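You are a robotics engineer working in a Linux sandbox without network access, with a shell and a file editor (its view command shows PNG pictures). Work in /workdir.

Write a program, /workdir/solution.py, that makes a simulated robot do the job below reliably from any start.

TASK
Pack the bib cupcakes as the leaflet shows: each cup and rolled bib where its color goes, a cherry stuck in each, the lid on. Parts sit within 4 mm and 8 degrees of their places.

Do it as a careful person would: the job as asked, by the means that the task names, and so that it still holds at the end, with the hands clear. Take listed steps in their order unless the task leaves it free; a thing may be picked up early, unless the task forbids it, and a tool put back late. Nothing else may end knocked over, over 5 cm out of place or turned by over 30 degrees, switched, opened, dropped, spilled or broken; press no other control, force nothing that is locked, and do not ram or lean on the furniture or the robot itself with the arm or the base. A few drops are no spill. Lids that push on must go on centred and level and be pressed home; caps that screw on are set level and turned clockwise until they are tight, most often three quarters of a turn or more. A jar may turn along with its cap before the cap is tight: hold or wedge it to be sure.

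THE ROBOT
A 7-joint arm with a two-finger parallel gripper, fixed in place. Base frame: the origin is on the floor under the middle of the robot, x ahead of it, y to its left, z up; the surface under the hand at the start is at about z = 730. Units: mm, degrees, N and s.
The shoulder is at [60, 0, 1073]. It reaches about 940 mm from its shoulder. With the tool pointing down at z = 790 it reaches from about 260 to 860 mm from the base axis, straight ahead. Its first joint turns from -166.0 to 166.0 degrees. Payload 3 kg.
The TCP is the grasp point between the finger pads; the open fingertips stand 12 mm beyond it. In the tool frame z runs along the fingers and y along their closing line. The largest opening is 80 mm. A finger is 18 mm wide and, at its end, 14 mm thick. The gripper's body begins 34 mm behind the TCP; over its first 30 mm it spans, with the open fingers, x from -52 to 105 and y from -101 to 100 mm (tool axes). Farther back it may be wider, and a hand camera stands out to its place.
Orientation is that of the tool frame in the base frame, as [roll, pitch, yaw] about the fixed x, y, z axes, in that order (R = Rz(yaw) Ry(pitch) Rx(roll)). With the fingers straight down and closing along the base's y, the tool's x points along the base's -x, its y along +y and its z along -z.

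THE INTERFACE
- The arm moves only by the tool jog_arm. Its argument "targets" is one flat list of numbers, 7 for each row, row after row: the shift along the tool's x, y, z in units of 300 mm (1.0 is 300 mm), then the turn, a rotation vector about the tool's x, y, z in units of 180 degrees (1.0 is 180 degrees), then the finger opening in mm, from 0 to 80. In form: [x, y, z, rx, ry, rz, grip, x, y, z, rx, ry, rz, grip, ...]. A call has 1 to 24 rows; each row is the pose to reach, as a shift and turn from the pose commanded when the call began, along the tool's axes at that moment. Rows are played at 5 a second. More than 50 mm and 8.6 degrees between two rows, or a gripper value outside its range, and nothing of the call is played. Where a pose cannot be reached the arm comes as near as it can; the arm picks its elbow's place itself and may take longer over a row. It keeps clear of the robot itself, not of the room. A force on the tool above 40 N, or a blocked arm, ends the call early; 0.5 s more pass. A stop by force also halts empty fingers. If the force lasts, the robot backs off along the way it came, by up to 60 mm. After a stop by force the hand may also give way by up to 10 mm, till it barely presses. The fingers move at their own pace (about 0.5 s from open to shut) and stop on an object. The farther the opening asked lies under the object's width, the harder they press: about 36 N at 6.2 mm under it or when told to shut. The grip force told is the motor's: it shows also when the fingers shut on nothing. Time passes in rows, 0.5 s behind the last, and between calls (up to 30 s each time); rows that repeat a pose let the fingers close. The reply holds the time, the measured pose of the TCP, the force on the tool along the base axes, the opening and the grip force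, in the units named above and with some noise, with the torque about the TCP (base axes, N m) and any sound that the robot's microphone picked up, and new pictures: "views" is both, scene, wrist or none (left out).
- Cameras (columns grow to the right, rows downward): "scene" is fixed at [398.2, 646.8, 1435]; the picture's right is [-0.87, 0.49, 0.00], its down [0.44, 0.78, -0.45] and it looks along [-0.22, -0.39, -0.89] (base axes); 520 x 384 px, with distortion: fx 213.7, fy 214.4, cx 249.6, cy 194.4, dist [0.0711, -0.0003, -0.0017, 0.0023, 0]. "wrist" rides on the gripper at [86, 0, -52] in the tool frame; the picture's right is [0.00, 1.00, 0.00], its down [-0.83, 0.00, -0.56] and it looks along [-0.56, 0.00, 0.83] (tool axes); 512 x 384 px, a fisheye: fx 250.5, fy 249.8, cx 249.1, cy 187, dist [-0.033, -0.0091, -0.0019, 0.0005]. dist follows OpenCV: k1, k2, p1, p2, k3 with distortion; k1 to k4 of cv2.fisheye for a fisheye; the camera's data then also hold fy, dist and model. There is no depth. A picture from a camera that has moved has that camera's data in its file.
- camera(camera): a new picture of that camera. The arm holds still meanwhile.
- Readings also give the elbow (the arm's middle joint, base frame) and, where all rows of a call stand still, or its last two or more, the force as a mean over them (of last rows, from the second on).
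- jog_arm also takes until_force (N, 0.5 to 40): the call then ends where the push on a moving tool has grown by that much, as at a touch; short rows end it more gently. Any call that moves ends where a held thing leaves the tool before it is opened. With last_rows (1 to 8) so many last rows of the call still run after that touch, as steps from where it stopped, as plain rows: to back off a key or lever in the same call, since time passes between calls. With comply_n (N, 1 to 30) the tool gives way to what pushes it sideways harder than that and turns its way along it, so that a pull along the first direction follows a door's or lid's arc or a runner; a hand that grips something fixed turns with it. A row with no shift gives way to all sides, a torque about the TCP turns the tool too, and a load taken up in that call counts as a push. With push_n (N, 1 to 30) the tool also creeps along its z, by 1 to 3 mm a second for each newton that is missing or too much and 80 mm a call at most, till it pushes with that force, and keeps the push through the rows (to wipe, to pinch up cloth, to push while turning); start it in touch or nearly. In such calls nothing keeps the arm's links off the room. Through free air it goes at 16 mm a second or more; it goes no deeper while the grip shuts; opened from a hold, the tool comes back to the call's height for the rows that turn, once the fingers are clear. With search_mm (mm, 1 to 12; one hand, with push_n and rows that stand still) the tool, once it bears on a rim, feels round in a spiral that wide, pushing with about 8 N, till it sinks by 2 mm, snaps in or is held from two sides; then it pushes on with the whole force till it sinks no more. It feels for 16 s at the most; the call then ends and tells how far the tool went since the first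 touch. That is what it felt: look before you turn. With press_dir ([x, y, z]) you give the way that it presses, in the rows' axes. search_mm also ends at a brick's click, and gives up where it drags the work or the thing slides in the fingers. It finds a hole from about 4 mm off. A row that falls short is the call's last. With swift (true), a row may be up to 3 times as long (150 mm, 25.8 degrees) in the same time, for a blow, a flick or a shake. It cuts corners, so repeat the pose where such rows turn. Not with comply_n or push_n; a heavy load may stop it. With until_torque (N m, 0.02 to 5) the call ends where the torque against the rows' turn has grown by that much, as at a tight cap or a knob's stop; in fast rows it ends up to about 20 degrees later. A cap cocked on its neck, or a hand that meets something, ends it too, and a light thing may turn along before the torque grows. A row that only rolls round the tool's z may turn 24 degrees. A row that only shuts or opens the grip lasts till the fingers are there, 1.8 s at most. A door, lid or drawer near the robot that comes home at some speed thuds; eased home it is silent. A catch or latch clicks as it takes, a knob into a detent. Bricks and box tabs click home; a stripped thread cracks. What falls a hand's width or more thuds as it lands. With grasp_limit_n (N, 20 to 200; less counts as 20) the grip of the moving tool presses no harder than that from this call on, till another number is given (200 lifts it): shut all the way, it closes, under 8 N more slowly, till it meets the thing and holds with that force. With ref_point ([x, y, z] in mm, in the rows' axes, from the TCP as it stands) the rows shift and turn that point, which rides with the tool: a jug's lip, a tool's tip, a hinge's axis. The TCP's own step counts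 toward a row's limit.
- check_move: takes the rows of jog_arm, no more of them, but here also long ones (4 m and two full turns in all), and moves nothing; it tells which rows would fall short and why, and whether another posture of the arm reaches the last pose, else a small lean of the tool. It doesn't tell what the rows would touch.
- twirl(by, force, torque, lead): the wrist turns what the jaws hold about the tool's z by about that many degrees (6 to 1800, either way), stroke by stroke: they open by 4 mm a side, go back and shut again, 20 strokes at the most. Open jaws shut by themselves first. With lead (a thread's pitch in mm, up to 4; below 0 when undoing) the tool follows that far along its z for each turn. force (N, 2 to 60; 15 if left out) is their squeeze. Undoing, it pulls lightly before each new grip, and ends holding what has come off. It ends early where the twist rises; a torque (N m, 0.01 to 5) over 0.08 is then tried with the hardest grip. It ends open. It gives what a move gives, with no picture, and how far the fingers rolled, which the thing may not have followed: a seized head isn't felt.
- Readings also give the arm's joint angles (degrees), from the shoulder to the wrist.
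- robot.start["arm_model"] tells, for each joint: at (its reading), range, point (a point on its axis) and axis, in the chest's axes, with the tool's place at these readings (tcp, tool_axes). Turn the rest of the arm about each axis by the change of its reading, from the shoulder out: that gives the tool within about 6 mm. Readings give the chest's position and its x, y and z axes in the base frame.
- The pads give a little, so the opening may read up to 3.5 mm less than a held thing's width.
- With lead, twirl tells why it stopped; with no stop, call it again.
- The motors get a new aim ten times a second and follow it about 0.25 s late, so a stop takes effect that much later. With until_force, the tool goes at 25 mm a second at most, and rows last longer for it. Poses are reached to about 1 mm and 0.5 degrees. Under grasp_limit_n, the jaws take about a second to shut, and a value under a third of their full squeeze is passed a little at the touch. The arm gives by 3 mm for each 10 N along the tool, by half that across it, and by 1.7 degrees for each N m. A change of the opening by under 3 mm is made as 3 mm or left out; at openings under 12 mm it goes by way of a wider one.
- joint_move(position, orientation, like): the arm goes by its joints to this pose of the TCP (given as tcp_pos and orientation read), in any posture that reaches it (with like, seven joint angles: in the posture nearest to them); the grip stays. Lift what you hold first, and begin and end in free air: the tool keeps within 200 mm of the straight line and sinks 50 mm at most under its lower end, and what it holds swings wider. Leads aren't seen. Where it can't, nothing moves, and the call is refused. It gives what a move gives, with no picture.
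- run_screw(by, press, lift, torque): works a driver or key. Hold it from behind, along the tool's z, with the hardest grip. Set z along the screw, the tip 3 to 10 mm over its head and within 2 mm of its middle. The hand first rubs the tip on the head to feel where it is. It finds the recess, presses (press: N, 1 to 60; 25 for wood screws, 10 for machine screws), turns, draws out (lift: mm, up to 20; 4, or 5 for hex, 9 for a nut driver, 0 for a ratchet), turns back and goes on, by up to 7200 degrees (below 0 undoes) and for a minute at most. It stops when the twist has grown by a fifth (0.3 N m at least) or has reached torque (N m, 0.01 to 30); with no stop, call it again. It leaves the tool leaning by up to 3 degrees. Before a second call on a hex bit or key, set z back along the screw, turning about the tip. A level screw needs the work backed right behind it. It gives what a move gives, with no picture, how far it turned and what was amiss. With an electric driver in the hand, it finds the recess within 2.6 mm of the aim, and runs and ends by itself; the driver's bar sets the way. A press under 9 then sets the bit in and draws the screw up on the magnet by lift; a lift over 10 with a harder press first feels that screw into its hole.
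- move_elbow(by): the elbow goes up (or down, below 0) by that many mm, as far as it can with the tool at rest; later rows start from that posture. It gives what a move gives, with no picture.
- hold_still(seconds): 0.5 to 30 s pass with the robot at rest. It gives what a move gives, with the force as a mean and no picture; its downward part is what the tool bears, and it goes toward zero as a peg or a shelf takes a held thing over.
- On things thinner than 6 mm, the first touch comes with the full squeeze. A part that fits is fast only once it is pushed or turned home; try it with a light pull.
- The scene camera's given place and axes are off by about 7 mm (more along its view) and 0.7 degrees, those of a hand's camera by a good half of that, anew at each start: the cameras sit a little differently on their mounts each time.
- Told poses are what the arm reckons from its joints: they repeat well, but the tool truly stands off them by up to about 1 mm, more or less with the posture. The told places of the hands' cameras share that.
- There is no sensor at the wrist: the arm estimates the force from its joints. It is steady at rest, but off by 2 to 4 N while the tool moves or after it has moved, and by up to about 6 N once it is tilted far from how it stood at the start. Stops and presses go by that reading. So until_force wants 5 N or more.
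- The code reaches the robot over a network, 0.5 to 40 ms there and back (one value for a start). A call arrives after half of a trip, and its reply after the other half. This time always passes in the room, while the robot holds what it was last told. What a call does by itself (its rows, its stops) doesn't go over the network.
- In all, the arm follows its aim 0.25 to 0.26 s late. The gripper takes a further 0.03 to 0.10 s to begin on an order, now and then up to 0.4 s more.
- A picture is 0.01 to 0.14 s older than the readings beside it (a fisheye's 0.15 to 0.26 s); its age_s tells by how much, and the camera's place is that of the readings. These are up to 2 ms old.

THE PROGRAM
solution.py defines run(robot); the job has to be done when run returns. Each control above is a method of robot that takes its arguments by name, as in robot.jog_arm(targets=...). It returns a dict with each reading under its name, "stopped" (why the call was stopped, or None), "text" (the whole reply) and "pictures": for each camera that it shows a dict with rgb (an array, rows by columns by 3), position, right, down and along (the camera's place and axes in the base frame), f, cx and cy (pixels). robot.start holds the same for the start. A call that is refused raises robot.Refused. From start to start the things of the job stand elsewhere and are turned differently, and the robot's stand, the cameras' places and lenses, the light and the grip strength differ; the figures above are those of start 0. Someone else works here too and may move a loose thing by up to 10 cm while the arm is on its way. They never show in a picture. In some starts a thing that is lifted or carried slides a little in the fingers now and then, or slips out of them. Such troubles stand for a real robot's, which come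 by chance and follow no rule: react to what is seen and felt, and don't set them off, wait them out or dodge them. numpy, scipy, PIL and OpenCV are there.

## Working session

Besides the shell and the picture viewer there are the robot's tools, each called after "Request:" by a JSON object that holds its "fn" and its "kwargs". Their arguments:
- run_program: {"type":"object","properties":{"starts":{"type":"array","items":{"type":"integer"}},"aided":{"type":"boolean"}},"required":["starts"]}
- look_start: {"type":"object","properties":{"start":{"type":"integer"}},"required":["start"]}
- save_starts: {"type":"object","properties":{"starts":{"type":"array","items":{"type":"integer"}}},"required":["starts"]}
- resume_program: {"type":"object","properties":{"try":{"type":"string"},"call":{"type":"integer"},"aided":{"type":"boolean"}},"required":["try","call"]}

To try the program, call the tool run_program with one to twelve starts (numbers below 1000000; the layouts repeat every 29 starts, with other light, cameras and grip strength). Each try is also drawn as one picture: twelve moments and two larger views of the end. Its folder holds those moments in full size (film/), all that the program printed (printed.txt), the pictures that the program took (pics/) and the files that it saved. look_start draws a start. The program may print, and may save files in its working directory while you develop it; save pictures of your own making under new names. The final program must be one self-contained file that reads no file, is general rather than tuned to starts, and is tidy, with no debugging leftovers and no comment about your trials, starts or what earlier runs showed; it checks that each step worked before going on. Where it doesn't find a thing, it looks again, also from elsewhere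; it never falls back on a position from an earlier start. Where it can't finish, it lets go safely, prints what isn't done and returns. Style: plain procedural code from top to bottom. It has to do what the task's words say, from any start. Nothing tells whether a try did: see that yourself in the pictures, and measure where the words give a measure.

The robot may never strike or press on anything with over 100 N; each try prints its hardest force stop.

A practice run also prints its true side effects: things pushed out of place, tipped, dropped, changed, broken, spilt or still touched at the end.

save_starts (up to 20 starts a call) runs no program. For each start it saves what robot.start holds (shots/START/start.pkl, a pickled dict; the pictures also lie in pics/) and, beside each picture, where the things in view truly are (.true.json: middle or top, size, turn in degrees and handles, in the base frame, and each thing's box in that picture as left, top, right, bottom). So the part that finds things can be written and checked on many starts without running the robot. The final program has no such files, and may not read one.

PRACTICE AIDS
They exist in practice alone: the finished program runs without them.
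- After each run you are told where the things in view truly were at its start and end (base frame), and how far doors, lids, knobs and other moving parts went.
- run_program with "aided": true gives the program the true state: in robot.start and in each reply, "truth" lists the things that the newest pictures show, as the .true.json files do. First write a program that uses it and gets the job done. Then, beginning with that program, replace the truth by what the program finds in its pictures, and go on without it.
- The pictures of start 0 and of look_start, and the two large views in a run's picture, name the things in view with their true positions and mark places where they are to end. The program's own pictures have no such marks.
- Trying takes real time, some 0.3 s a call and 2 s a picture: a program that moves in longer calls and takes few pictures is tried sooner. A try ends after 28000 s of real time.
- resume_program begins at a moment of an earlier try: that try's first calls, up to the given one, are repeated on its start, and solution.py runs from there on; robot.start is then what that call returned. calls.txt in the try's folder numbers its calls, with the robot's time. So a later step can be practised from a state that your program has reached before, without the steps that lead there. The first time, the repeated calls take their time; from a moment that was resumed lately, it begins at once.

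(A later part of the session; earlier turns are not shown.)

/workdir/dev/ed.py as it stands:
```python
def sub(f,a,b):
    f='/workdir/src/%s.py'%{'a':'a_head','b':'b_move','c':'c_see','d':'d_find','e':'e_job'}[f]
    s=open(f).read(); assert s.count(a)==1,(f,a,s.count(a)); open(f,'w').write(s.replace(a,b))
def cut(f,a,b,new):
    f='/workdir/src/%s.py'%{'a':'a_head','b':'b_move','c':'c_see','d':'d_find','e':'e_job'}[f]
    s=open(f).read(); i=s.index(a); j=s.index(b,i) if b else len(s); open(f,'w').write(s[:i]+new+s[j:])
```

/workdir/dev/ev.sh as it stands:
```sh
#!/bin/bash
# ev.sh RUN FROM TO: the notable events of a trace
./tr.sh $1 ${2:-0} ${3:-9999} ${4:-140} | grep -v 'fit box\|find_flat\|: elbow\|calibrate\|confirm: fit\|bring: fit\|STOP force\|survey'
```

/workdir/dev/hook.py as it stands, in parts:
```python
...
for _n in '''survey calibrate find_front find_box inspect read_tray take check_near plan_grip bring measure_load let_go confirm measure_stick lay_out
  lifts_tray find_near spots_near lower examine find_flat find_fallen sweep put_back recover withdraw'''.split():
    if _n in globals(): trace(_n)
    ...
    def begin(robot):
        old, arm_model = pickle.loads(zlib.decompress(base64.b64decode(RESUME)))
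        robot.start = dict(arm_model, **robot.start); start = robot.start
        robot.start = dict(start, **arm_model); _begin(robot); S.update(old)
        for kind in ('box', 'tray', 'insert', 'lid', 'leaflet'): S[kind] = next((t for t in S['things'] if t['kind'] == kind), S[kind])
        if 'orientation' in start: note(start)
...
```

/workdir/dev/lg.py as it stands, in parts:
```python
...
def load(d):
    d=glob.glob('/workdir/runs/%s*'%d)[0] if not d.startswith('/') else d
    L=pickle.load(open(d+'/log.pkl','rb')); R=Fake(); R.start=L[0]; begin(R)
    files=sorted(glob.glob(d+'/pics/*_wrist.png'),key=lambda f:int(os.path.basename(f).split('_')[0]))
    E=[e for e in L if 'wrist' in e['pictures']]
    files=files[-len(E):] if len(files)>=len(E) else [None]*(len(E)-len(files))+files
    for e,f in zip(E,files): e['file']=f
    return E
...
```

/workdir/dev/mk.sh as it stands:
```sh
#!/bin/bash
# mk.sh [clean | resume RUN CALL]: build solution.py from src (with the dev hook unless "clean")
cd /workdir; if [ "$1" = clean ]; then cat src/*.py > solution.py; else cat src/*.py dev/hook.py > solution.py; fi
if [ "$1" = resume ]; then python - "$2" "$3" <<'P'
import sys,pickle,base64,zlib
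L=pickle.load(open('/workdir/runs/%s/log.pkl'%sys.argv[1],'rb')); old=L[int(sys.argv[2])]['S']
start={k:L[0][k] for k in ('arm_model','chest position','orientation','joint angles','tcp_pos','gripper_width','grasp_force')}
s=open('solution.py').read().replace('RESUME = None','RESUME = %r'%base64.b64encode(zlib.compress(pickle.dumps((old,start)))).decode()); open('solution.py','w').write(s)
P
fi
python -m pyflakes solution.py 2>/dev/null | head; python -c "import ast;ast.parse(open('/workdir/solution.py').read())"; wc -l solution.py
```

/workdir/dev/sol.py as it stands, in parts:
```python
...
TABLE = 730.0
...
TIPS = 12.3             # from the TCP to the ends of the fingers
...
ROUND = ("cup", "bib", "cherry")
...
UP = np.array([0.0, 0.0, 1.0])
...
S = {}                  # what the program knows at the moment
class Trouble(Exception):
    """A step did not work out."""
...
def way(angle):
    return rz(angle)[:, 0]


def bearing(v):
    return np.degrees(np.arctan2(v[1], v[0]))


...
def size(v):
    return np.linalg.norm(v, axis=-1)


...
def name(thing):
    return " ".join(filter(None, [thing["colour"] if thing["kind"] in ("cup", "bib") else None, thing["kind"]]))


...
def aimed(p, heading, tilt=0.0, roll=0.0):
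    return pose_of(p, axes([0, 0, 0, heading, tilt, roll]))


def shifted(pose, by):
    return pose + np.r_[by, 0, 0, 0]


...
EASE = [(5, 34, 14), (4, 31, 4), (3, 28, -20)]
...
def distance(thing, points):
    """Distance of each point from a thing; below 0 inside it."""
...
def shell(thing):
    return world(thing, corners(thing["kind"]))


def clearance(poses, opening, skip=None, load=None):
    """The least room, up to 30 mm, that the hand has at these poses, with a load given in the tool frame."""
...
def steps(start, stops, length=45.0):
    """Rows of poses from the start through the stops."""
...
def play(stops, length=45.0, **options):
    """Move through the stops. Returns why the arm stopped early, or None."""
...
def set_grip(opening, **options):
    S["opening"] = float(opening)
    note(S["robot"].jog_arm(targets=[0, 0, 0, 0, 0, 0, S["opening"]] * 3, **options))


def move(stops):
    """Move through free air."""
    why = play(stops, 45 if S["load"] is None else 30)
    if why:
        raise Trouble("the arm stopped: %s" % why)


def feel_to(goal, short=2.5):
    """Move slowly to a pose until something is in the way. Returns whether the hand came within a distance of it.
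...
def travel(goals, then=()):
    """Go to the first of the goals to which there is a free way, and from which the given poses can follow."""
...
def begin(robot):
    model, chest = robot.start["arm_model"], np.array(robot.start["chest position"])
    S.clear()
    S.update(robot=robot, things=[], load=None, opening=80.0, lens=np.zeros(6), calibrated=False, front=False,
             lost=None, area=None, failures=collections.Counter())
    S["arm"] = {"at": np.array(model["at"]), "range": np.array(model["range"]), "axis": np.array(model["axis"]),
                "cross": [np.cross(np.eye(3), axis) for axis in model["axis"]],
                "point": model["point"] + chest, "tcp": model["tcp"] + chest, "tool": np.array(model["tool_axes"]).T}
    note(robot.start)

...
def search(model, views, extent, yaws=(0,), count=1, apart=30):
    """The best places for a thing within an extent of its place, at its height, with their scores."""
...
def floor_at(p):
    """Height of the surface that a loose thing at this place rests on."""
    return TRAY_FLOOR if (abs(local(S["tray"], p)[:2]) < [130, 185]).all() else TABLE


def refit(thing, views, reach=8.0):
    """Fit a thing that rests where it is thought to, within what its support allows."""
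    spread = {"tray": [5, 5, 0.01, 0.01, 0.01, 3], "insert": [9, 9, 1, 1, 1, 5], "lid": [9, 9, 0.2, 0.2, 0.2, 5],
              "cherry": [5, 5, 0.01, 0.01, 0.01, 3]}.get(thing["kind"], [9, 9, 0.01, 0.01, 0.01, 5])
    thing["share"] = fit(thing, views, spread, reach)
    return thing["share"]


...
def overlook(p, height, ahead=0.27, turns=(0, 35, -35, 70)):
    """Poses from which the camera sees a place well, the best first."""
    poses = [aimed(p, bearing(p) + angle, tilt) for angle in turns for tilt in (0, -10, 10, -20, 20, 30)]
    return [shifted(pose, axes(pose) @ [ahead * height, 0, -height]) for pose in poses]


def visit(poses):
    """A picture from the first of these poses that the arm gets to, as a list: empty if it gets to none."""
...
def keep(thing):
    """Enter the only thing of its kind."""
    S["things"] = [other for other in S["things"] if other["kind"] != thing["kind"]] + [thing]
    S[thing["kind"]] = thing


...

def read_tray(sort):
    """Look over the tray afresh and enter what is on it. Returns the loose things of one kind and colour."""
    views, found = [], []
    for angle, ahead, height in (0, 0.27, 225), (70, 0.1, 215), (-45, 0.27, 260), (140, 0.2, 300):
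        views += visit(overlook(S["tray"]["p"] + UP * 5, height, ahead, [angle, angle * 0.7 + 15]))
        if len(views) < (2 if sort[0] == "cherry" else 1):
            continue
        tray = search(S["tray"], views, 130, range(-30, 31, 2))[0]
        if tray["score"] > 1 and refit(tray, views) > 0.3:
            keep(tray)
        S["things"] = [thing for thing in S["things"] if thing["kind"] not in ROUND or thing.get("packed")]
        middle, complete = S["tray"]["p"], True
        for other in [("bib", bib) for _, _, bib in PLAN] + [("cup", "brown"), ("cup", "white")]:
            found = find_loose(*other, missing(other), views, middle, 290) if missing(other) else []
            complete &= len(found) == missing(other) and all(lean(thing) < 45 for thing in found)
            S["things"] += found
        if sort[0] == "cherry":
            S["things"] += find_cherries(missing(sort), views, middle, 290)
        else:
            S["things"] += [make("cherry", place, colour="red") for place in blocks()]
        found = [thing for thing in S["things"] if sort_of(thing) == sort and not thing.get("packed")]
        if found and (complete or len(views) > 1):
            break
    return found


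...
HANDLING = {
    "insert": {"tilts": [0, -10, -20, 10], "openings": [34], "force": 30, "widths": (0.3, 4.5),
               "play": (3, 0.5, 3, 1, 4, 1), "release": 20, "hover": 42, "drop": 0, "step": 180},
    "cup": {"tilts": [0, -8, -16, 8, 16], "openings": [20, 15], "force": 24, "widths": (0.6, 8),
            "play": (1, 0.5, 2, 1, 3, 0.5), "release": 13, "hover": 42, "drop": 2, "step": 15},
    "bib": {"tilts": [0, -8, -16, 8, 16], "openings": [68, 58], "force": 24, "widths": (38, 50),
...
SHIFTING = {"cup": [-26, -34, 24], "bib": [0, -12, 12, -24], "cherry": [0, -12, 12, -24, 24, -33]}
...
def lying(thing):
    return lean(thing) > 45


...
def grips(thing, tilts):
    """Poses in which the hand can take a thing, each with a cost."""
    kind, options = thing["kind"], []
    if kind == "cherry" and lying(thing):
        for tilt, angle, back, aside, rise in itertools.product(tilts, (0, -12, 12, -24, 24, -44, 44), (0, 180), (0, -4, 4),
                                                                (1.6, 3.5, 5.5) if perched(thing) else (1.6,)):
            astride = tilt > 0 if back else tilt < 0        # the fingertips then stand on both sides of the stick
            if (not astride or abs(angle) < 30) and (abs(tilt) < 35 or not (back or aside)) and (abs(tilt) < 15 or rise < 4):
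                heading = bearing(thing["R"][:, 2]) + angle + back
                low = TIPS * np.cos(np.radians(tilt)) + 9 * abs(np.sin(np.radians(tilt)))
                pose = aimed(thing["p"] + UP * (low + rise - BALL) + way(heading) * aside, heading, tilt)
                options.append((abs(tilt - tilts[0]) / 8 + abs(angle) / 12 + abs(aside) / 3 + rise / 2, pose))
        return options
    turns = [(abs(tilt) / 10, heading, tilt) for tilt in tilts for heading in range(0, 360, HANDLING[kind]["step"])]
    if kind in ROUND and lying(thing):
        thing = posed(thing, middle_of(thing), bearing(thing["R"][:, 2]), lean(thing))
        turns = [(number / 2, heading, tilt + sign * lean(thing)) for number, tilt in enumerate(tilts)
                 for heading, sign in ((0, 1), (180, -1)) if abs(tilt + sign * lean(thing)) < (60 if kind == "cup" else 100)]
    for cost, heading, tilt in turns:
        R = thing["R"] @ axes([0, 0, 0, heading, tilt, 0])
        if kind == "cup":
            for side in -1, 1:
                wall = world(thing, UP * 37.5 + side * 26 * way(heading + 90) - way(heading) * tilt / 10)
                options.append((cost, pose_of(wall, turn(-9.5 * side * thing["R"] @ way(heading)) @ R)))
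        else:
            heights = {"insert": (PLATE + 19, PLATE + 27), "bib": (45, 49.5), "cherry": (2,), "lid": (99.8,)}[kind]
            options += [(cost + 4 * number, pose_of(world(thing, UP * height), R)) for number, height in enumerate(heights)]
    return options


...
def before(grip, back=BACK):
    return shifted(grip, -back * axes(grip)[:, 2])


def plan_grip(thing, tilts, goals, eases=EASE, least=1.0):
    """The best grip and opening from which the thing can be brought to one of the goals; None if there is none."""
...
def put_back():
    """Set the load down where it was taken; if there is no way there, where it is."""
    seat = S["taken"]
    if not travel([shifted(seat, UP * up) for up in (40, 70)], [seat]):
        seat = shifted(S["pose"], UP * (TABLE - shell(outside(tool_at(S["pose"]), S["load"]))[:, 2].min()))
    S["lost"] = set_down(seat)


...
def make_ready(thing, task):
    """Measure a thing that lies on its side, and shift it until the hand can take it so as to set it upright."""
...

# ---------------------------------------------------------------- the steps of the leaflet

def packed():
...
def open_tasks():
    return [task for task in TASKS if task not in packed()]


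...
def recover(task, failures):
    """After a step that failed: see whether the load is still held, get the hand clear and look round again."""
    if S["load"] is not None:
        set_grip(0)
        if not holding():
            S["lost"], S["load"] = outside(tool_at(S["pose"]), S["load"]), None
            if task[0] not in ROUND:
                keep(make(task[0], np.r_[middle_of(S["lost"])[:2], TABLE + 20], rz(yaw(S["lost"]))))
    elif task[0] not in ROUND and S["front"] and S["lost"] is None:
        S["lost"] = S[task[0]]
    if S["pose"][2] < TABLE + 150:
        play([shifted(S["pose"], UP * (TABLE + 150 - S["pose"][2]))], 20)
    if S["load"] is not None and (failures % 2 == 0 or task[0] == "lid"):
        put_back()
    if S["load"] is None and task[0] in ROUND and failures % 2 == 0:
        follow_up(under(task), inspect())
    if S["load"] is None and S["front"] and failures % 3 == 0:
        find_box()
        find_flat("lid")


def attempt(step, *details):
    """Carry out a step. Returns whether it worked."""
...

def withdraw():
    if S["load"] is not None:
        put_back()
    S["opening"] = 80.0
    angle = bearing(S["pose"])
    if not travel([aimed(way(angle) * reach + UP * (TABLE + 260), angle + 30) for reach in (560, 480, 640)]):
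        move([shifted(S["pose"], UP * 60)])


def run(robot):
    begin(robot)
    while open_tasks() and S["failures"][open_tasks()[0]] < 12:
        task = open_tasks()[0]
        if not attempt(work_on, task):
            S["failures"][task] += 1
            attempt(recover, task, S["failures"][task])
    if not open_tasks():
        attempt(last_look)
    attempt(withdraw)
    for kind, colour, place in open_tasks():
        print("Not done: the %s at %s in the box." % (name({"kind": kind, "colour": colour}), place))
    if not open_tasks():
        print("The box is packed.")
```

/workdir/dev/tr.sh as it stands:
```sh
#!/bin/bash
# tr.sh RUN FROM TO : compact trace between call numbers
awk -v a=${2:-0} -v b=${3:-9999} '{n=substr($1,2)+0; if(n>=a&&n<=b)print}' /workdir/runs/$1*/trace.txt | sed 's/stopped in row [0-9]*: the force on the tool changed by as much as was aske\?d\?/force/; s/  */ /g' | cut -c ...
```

View /workdir/dev/a.png

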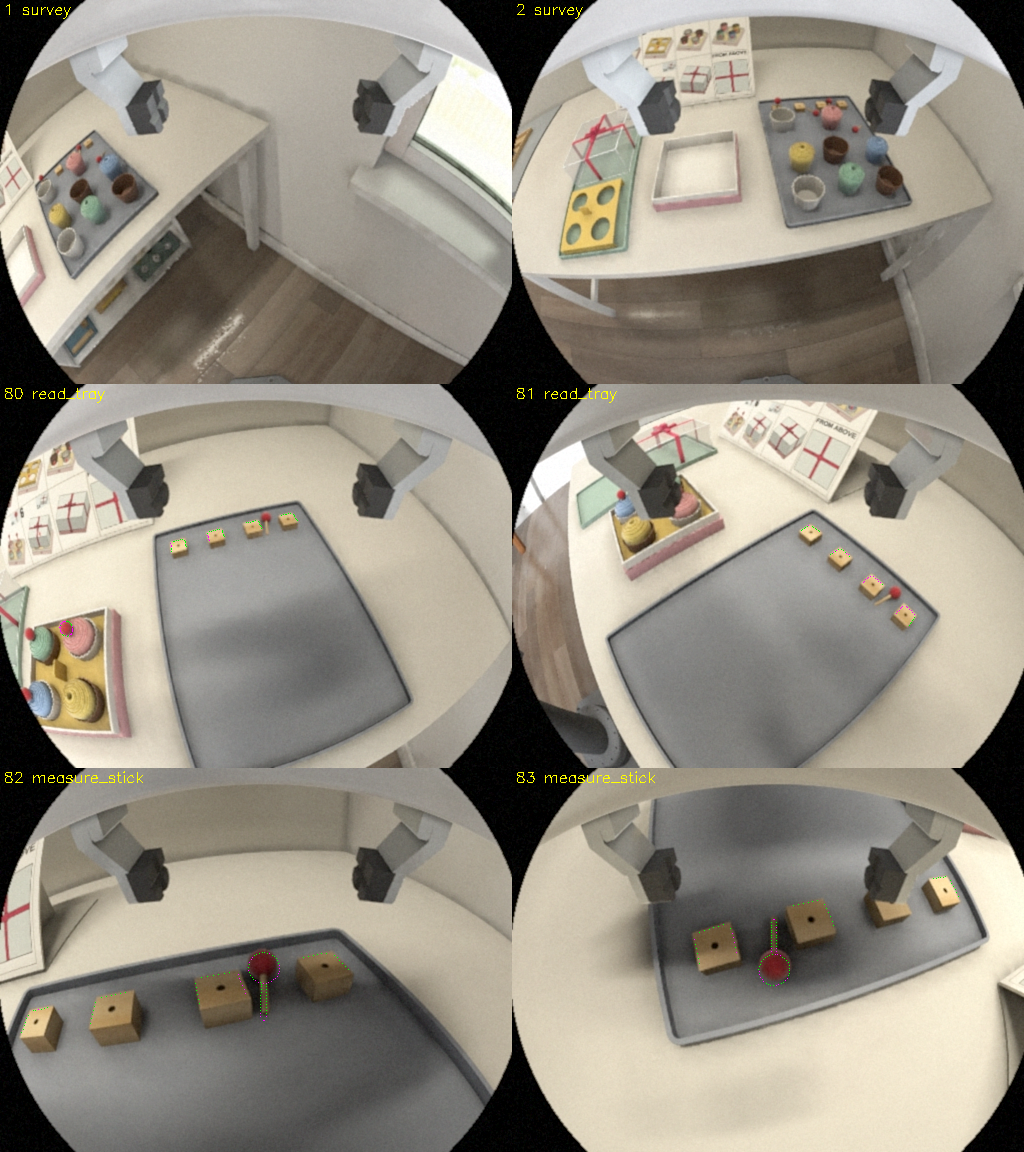

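```bash
cd /workdir; python - <<'E'
import json,glob,numpy as np
for s in range(29):
    seen={}
    for f in glob.glob('shots/%d/**/*.true.json'%s,recursive=True):
        d=json.load(open(f)); d=d if isinstance(d,list) else d.get('things',d)
        for t in d:
            if 'cherry' in t['name']: seen[tuple(t['centre'])]=t
    print(s,[(int(np.hypot(*k[:2])),int(t['tilt'])) for k,t in seen.items()])
E
grep -h cherry runs/034_start230/*.txt | head -5; ls runs/034_start230
```

```text
0 [(828, 3), (822, 78), (852, 3), (780, 78)]
1 [(795, 3), (818, 78), (847, 93), (777, 92)]
2 [(793, 78), (811, 78), (761, 78), (824, 78)]
3 [(773, 3), (779, 3), (791, 3), (744, 78)]
4 [(797, 78), (744, 78), (827, 78), (794, 78)]
5 [(853, 78), (852, 78), (861, 78), (856, 78)]
6 [(640, 78), (730, 3), (742, 3), (758, 3)]
7 [(674, 78), (717, 78), (671, 78), (754, 78)]
8 [(788, 3), (802, 3), (820, 3), (694, 78)]
9 [(828, 3), (564, 78), (852, 3), (869, 3)]
10 [(688, 78), (732, 78), (740, 78)]
11 [(778, 3), (788, 3), (649, 78)]
12 [(828, 3), (838, 3), (793, 78), (835, 78)]
13 [(802, 3), (795, 78), (843, 3), (715, 78)]
14 [(745, 3), (765, 78), (739, 78), (729, 78)]
15 [(723, 78), (764, 3), (714, 78), (814, 3)]
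16 [(826, 3), (811, 78), (847, 78)]
17 [(821, 3), (823, 78), (780, 78), (822, 78)]
18 [(828, 3), (838, 3), (852, 3), (788, 78)]
19 [(820, 3), (830, 3), (612, 78), (860, 3)]
20 [(732, 92), (763, 78), (803, 3), (820, 3)]
21 [(746, 78), (715, 78), (788, 78), (746, 78)]
22 [(822, 3), (829, 3), (839, 3), (788, 78)]
23 [(847, 3), (851, 78), (803, 78)]
24 [(820, 3), (758, 78), (830, 3), (841, 3)]
25 [(858, 78), (859, 3), (878, 3), (814, 78)]
26 [(703, 78), (815, 3), (827, 3), (842, 3)]
27 [(885, 3), (887, 78)]
28 [(796, 78), (747, 78), (854, 78), (920, 3)]
Trouble: the cherry cannot be freed.
Trouble: the cherry cannot be freed.
Trouble: the cherry cannot be freed.
Trouble: no cherry was found.
Trouble: no cherry was found.
calls.txt
film
film.png
log.pkl
pics
printed.txt
solution.py
trace.txt
```

```bash
cd /workdir/dev; cat > p2.py <<'E'
from ed import *
sub('d','''def read_tray(sort):''','''def track_tray(views):
    """Measure the tray again near its last place. Returns whether it is there."""
    tray = search(S["tray"], views, 130, range(-30, 31, 2))[0] if views else {"score": 0}
    found = tray["score"] > 1 and refit(tray, views) > 0.3
    if found:
        keep(tray)
    return found


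def read_tray(sort):''')
sub('d','''        tray = search(S["tray"], views, 130, range(-30, 31, 2))[0]
        if tray["score"] > 1 and refit(tray, views) > 0.3:
            keep(tray)
''','''        track_tray(views)
''')
sub('e','''# ---------------------------------------------------------------- the steps of the leaflet
''','''# ---------------------------------------------------------------- things that are too far out

def near_rim():
    """From the middle of the tray to the middle of its rim on the robot's side."""
    rims = np.array([[0, -183, 0], [0, 183, 0], [-128, 0, 0], [128, 0, 0]]) @ S["tray"]["R"].T
    return rims[size(S["tray"]["p"] + rims).argmin()]


def slide_tray(shift):
    """Pinch the rim of the tray and slide it over the table."""
    tray, rim = S["tray"], near_rim()
    S["opening"] = 24.0
    for aside, side in itertools.product((0, -35, 35, -70, 70), (90, -90)):
        grip = aimed(tray["p"] + rim + way(bearing(rim) + 90) * aside + UP * (7.5 + TIPS), bearing(rim) + side)
        end = shifted(grip, shift)
        if clearance(steps(before(grip), [grip], 8), 24, skip=tray) > 3 and travel([before(grip)], [grip, end]):
            if feel_to(grip, 1.5):
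                set_grip(0, grasp_limit_n=30)
                if 0.5 < S["width"] < 9:
                    play([end], 5, until_force=15)
                    tray["p"] = tray["p"] + (S["pose"] - grip)[:3] * [1, 1, 0]
                set_grip(24)
            move([before(S["pose"])])
            return
    raise Trouble("no way to take hold of the tray")


def draw_near(thing, task):
    """Draw the tray towards the robot if a thing on it is too far out for the hand. Returns whether it was drawn."""
    tray, length = S["tray"], min(size(thing["p"][:2]) - 830, 110)
    if length < 30 or floor_at(thing["p"]) == TABLE or (S["home"] is not None and size(S["home"] - tray["p"]) > 25):
        return False
    tilts, least = (SHIFTING[thing["kind"]], 3.0) if lying(thing) else (HANDLING[thing["kind"]]["tilts"], 1.0)
    if S["failures"][task] < 2 and plan_grip(thing, tilts, None, EASE, least):
        return False
    for part, angle in itertools.product((1, 0.6), (0, -15, 15, -30, 30)):
        shift = way(bearing(near_rim()) + angle) * length * part
        if all(distance(S[key], shell(tray) + shift * share).min() > 4 for key in ("box", "lid") for share in (0.3, 0.6, 1)):
            S["home"] = tray["p"] if S["home"] is None else S["home"]
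            slide_tray(shift)
            return True
    return False


def return_tray():
    """Slide the tray back to where it was drawn from."""
    for angle in 0, 50, -40, 90:
        S["opening"] = 80.0
        if track_tray(visit(overlook(S["tray"]["p"] + UP * 5, 225, 0.27, [angle, angle + 20]))):
            if size(S["home"] - S["tray"]["p"]) < 15:
                return
            slide_tray(S["home"] - S["tray"]["p"])
    raise Trouble("the tray is not back in its place")


# ---------------------------------------------------------------- the steps of the leaflet
''')
sub('e','''        if kind in ROUND and lying(thing):
            thing = make_ready(thing, task)''','''        if kind in ROUND and draw_near(thing, task):
            raise Trouble("the %s was too far out" % name(thing))
        if kind in ROUND and lying(thing):
            thing = make_ready(thing, task)''')
sub('e','''def withdraw():
    if S["load"] is not None:
        put_back()
    S["opening"] = 80.0''','''def withdraw():
    S["opening"] = 80.0 if S["load"] is None else S["opening"]''')
sub('e','''    if not open_tasks():
        attempt(last_look)
''','''    if S["load"] is not None:
        attempt(put_back)
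    if S["load"] is None and S["home"] is not None:
        attempt(return_tray)
    if not open_tasks():
        attempt(last_look)
''')
sub('b','lost=None, area=None,','lost=None, area=None, home=None,')
E
python p2.py; sed -i 's/lifts_tray find_near/slide_tray last_look lifts_tray find_near/; s/        if fname == .sweep.: say/        if fname == "slide_tray": say("slid", a[0], S["tray"]["p"])\n&/; s/; _begin(robot); S.update(old)/; _begin(robot); S.update(old)/' hook.py; ./mk.sh resume 034_start230 293; ./tr.sh 034_start230 288 298 150
```

```text
1919 solution.py
c293 p79 confirm: examine cherry [534.9 515.8 802.3] at [534.9 515.8 802.3] lean 0 {'score': 0.9, 'share': 1.0, 'mark': 0.23}
c293 p79 confirm: fit box 0.87 at [479.4 520.4 730. ] lean 0
c297 p81 : tray [('cherry*', 0.49)]
```

```bash
cd /workdir/dev; ./mk.sh resume 034_start230 294; sed -n 292,297p ../runs/034_start230/calls.txt | cut -c1-120
```

```text
1919 solution.py
292 603.6 s jog_arm
293 604.1 s camera
294 607.1 s jog_arm
295 607.5 s camera
296 610.4 s jog_arm
297 610.8 s camera
```

Request:
{"fn": "resume_program", "kwargs": {"try": "runs/034_start230", "call": 294, "aided": true}}

```text
start 230: the program ran to its end; ended at 892 s after 126 calls; force stops 0; side effects: none; picture: runs/035_start230/film.png
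truly, at the start (base frame, mm): cupcake box middle [479.0, 521.0, 748.0], turned -137.0 degrees; card insert middle [249.0, 641.0, 759.0], turned -42.0 degrees; clear lid middle [378.0, 785.0, 783.0], turned -42.0 degrees; baking cup middle [542.0, 306.0, 754.0], turned -45.0 degrees; rolled bib middle [757.0, 366.0, 763.0], turned 135.0 degrees; felt cherry pick middle [731.0, 500.0, 757.0], turned -45.0 degrees; baking cup middle [660.0, 189.0, 754.0], turned -45.0 degrees; rolled bib middle [605.0, 357.0, 763.0], turned -78.0 degrees; felt cherry pick middle [790.0, 306.0, 741.0], turned -99.0 degrees; baking cup middle [668.0, 314.0, 754.0], turned -45.0 degrees; rolled bib middle [612.0, 256.0, 763.0], turned -162.0 degrees; baking cup middle [686.0, 455.0, 754.0], turned -85.0 degrees; rolled bib middle [721.0, 240.0, 763.0], turned -37.0 degrees; felt cherry pick middle [835.0, 406.0, 741.0], turned 120.0 degrees
truly, at the end (base frame, mm): cupcake box middle [479.0, 520.0, 748.0], turned -137.0 degrees; card insert middle [479.0, 519.0, 758.0], turned 43.0 degrees; clear lid middle [479.0, 519.0, 800.0], turned -47.0 degrees; baking cup middle [422.0, 522.0, 753.0], turned -90.0 degrees; rolled bib middle [536.0, 516.0, 765.0], turned 133.0 degrees; baking cup middle [482.0, 576.0, 753.0], turned -50.0 degrees; rolled bib middle [476.0, 462.0, 765.0], turned -81.0 degrees; felt cherry pick middle [420.0, 522.0, 791.0], turned -116.0 degrees; baking cup middle [477.0, 462.0, 753.0], turned -33.0 degrees; rolled bib middle [482.0, 576.0, 765.0], turned -166.0 degrees; felt cherry pick middle [535.0, 516.0, 791.0], turned -171.0 degrees; baking cup middle [537.0, 516.0, 753.0], turned -94.0 degrees; rolled bib middle [421.0, 522.0, 765.0], turned -40.0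 degrees; felt cherry pick middle [476.0, 462.0, 791.0], turned -130.0 degrees; lid tray middle [315.0, 715.0, 736.0], turned -42.0 degrees; bib tray middle [695.0, 343.0, 739.0], turned -45.0 degrees
Trouble: the cherry was too far out.
The box is packed.
```

```bash
cd /workdir/dev; ./mk.sh; ./ev.sh 035_start230 0 999 170
```

```text
1919 solution.py
c4 p2 : tray [('cherry*', 0.32)]
c4 p2 : plan None 0.4s
c10 p2 : slid [-77.8 -77.8 0. ] [618.2 265.4 730. ]
c16 p4 : tray [('cherry*', 0.28)]
c21 p6 : stick err [-1. -0.7 0.1] dir -1 lean 78.0/78
c21 p6 : plan None 0.1s
c21 p6 : plan None 0.3s
c26 p6 : swept to [756.4 318. 743.8]
c30 p8 : examine cherry [760.1 319.4 743.6] err [0.3 0.1 0.4] dir -11 lean 80.0/78 {'score': 0.94, 'share': 0.79, 'mark': 0.91}
c35 p10 : stick err [-0.2 -1.4 0.1] dir -8 lean 78.0/78
c35 p10 : plan None 0.1s
c35 p10 : plan None 0.4s
c40 p10 : swept to [726.2 284.9 743.8]
c44 p12 : examine cherry [725.4 290.3 743.8] err [ 0.5 -0.6 0.6] dir -11 lean 80.0/78 {'score': 0.94, 'share': 0.97, 'mark': 0.97}
c49 p14 : stick err [-0.3 -1. 0.1] dir -9 lean 78.0/78
c49 p14 : plan None 4.9s
c51 p15 take/check_near: fit cherry 0.97 err [ 0.8 -0.4 0.1] dir -9 lean 78.0/78
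c51 p15 take/check_near: fit tray 0.91 err [-1. -0. 0.] yaw 0.0 lean 0.0/0
c56 p15 lay_out: took cherry pose [725. 291. 834. 20. -0. 0.] w 16.3 j [29. 48. -7. 81. 7. 51. 0.]
c65 p17 : examine cherry [560.2 265.4 743.6] err [0.6 0.3 0.4] dir -7 lean 80.0/78 {'score': 0.93, 'share': 0.97, 'mark': 0.96}
c70 p19 : stick err [ 0.2 -0.1 0.1] dir -8 lean 78.0/78
c72 p20 take/check_near: fit cherry 0.99 err [0.9 0.6 0.1] dir -8 lean 78.0/78
c72 p20 take/check_near: fit tray 0.00 err [-1. -0. 0.] yaw 0.0 lean 0.0/0
c77 p20 : took cherry pose [560. 266. 836. 46. -39. 0.] w 16.7 j [ 34. 44. -4. 87. -7. 87. -13.]
c78 p21 : load [-4.4 0. 6.9] [-0.63, 0.0, -0.77] w 16.7 err [ 0.1 0.2 -0.5] dir -8 lean 78.4/80 1.0 1.0 1
c81 p22 bring: load [-4.4 0.1 6.2] [-0.63, 0.01, -0.77] w 16.7 err [0.5 0.6 1. ] lean 0.7/1 0.98 0.98 1
c83 p22 bring: seated pose [478.2 455.7 809.1 102.5 39.4 0.7] dz 3.4 j [ 17. 37. 28. 117. 60. 22. -120.]
c90 p24 confirm: examine cherry [476.5 463.1 802.3] err [ 0.5 1.1 -1.4] lean 0.0/0 {'score': 0.94, 'share': 0.99, 'mark': 0.25}
c94 p26 take/check_near: fit lid 0.92 err [-0.2 -0.6 -0.5] yaw -0.1 lean 0.3/0
c99 p26 : took lid pose [377. 784. 920. 48. 14. 0.] w 17.7 j [73. 65. -9. 42. 3. 60. 21.]
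c100 p27 : load [23.2 0.2 98.9] [-0.25, -0.0, -0.97] w 17.7 err [ 0.2 0.1 -1. ] yaw -0.3 lean 0.2/0 0.83 0.83 1
c102 p28 bring: load [23.5 0.7 98.4] [-0.25, -0.0, -0.97] w 17.7 err [ 0.5 0.1 -1.8] yaw -0.0 lean 0.3/0 0.81 0.81 1
c104 p28 bring: seated pose [478.4 518.3 852.3 42.6 14.5 0. ] dz -0.9 j [ 61. 33. -10. 112. 7. 21. 5.]
c113 p30 : fit tray 0.87 err [-0.6 -0.9 0. ] yaw 0.3 lean 0.0/0
c119 p30 : slid [78.4 77.4 -0. ] [696.1 342.7 730. ]
c121 p31 : fit tray 0.95 err [-0. -0.5 0. ] yaw 0.4 lean 0.0/0
```

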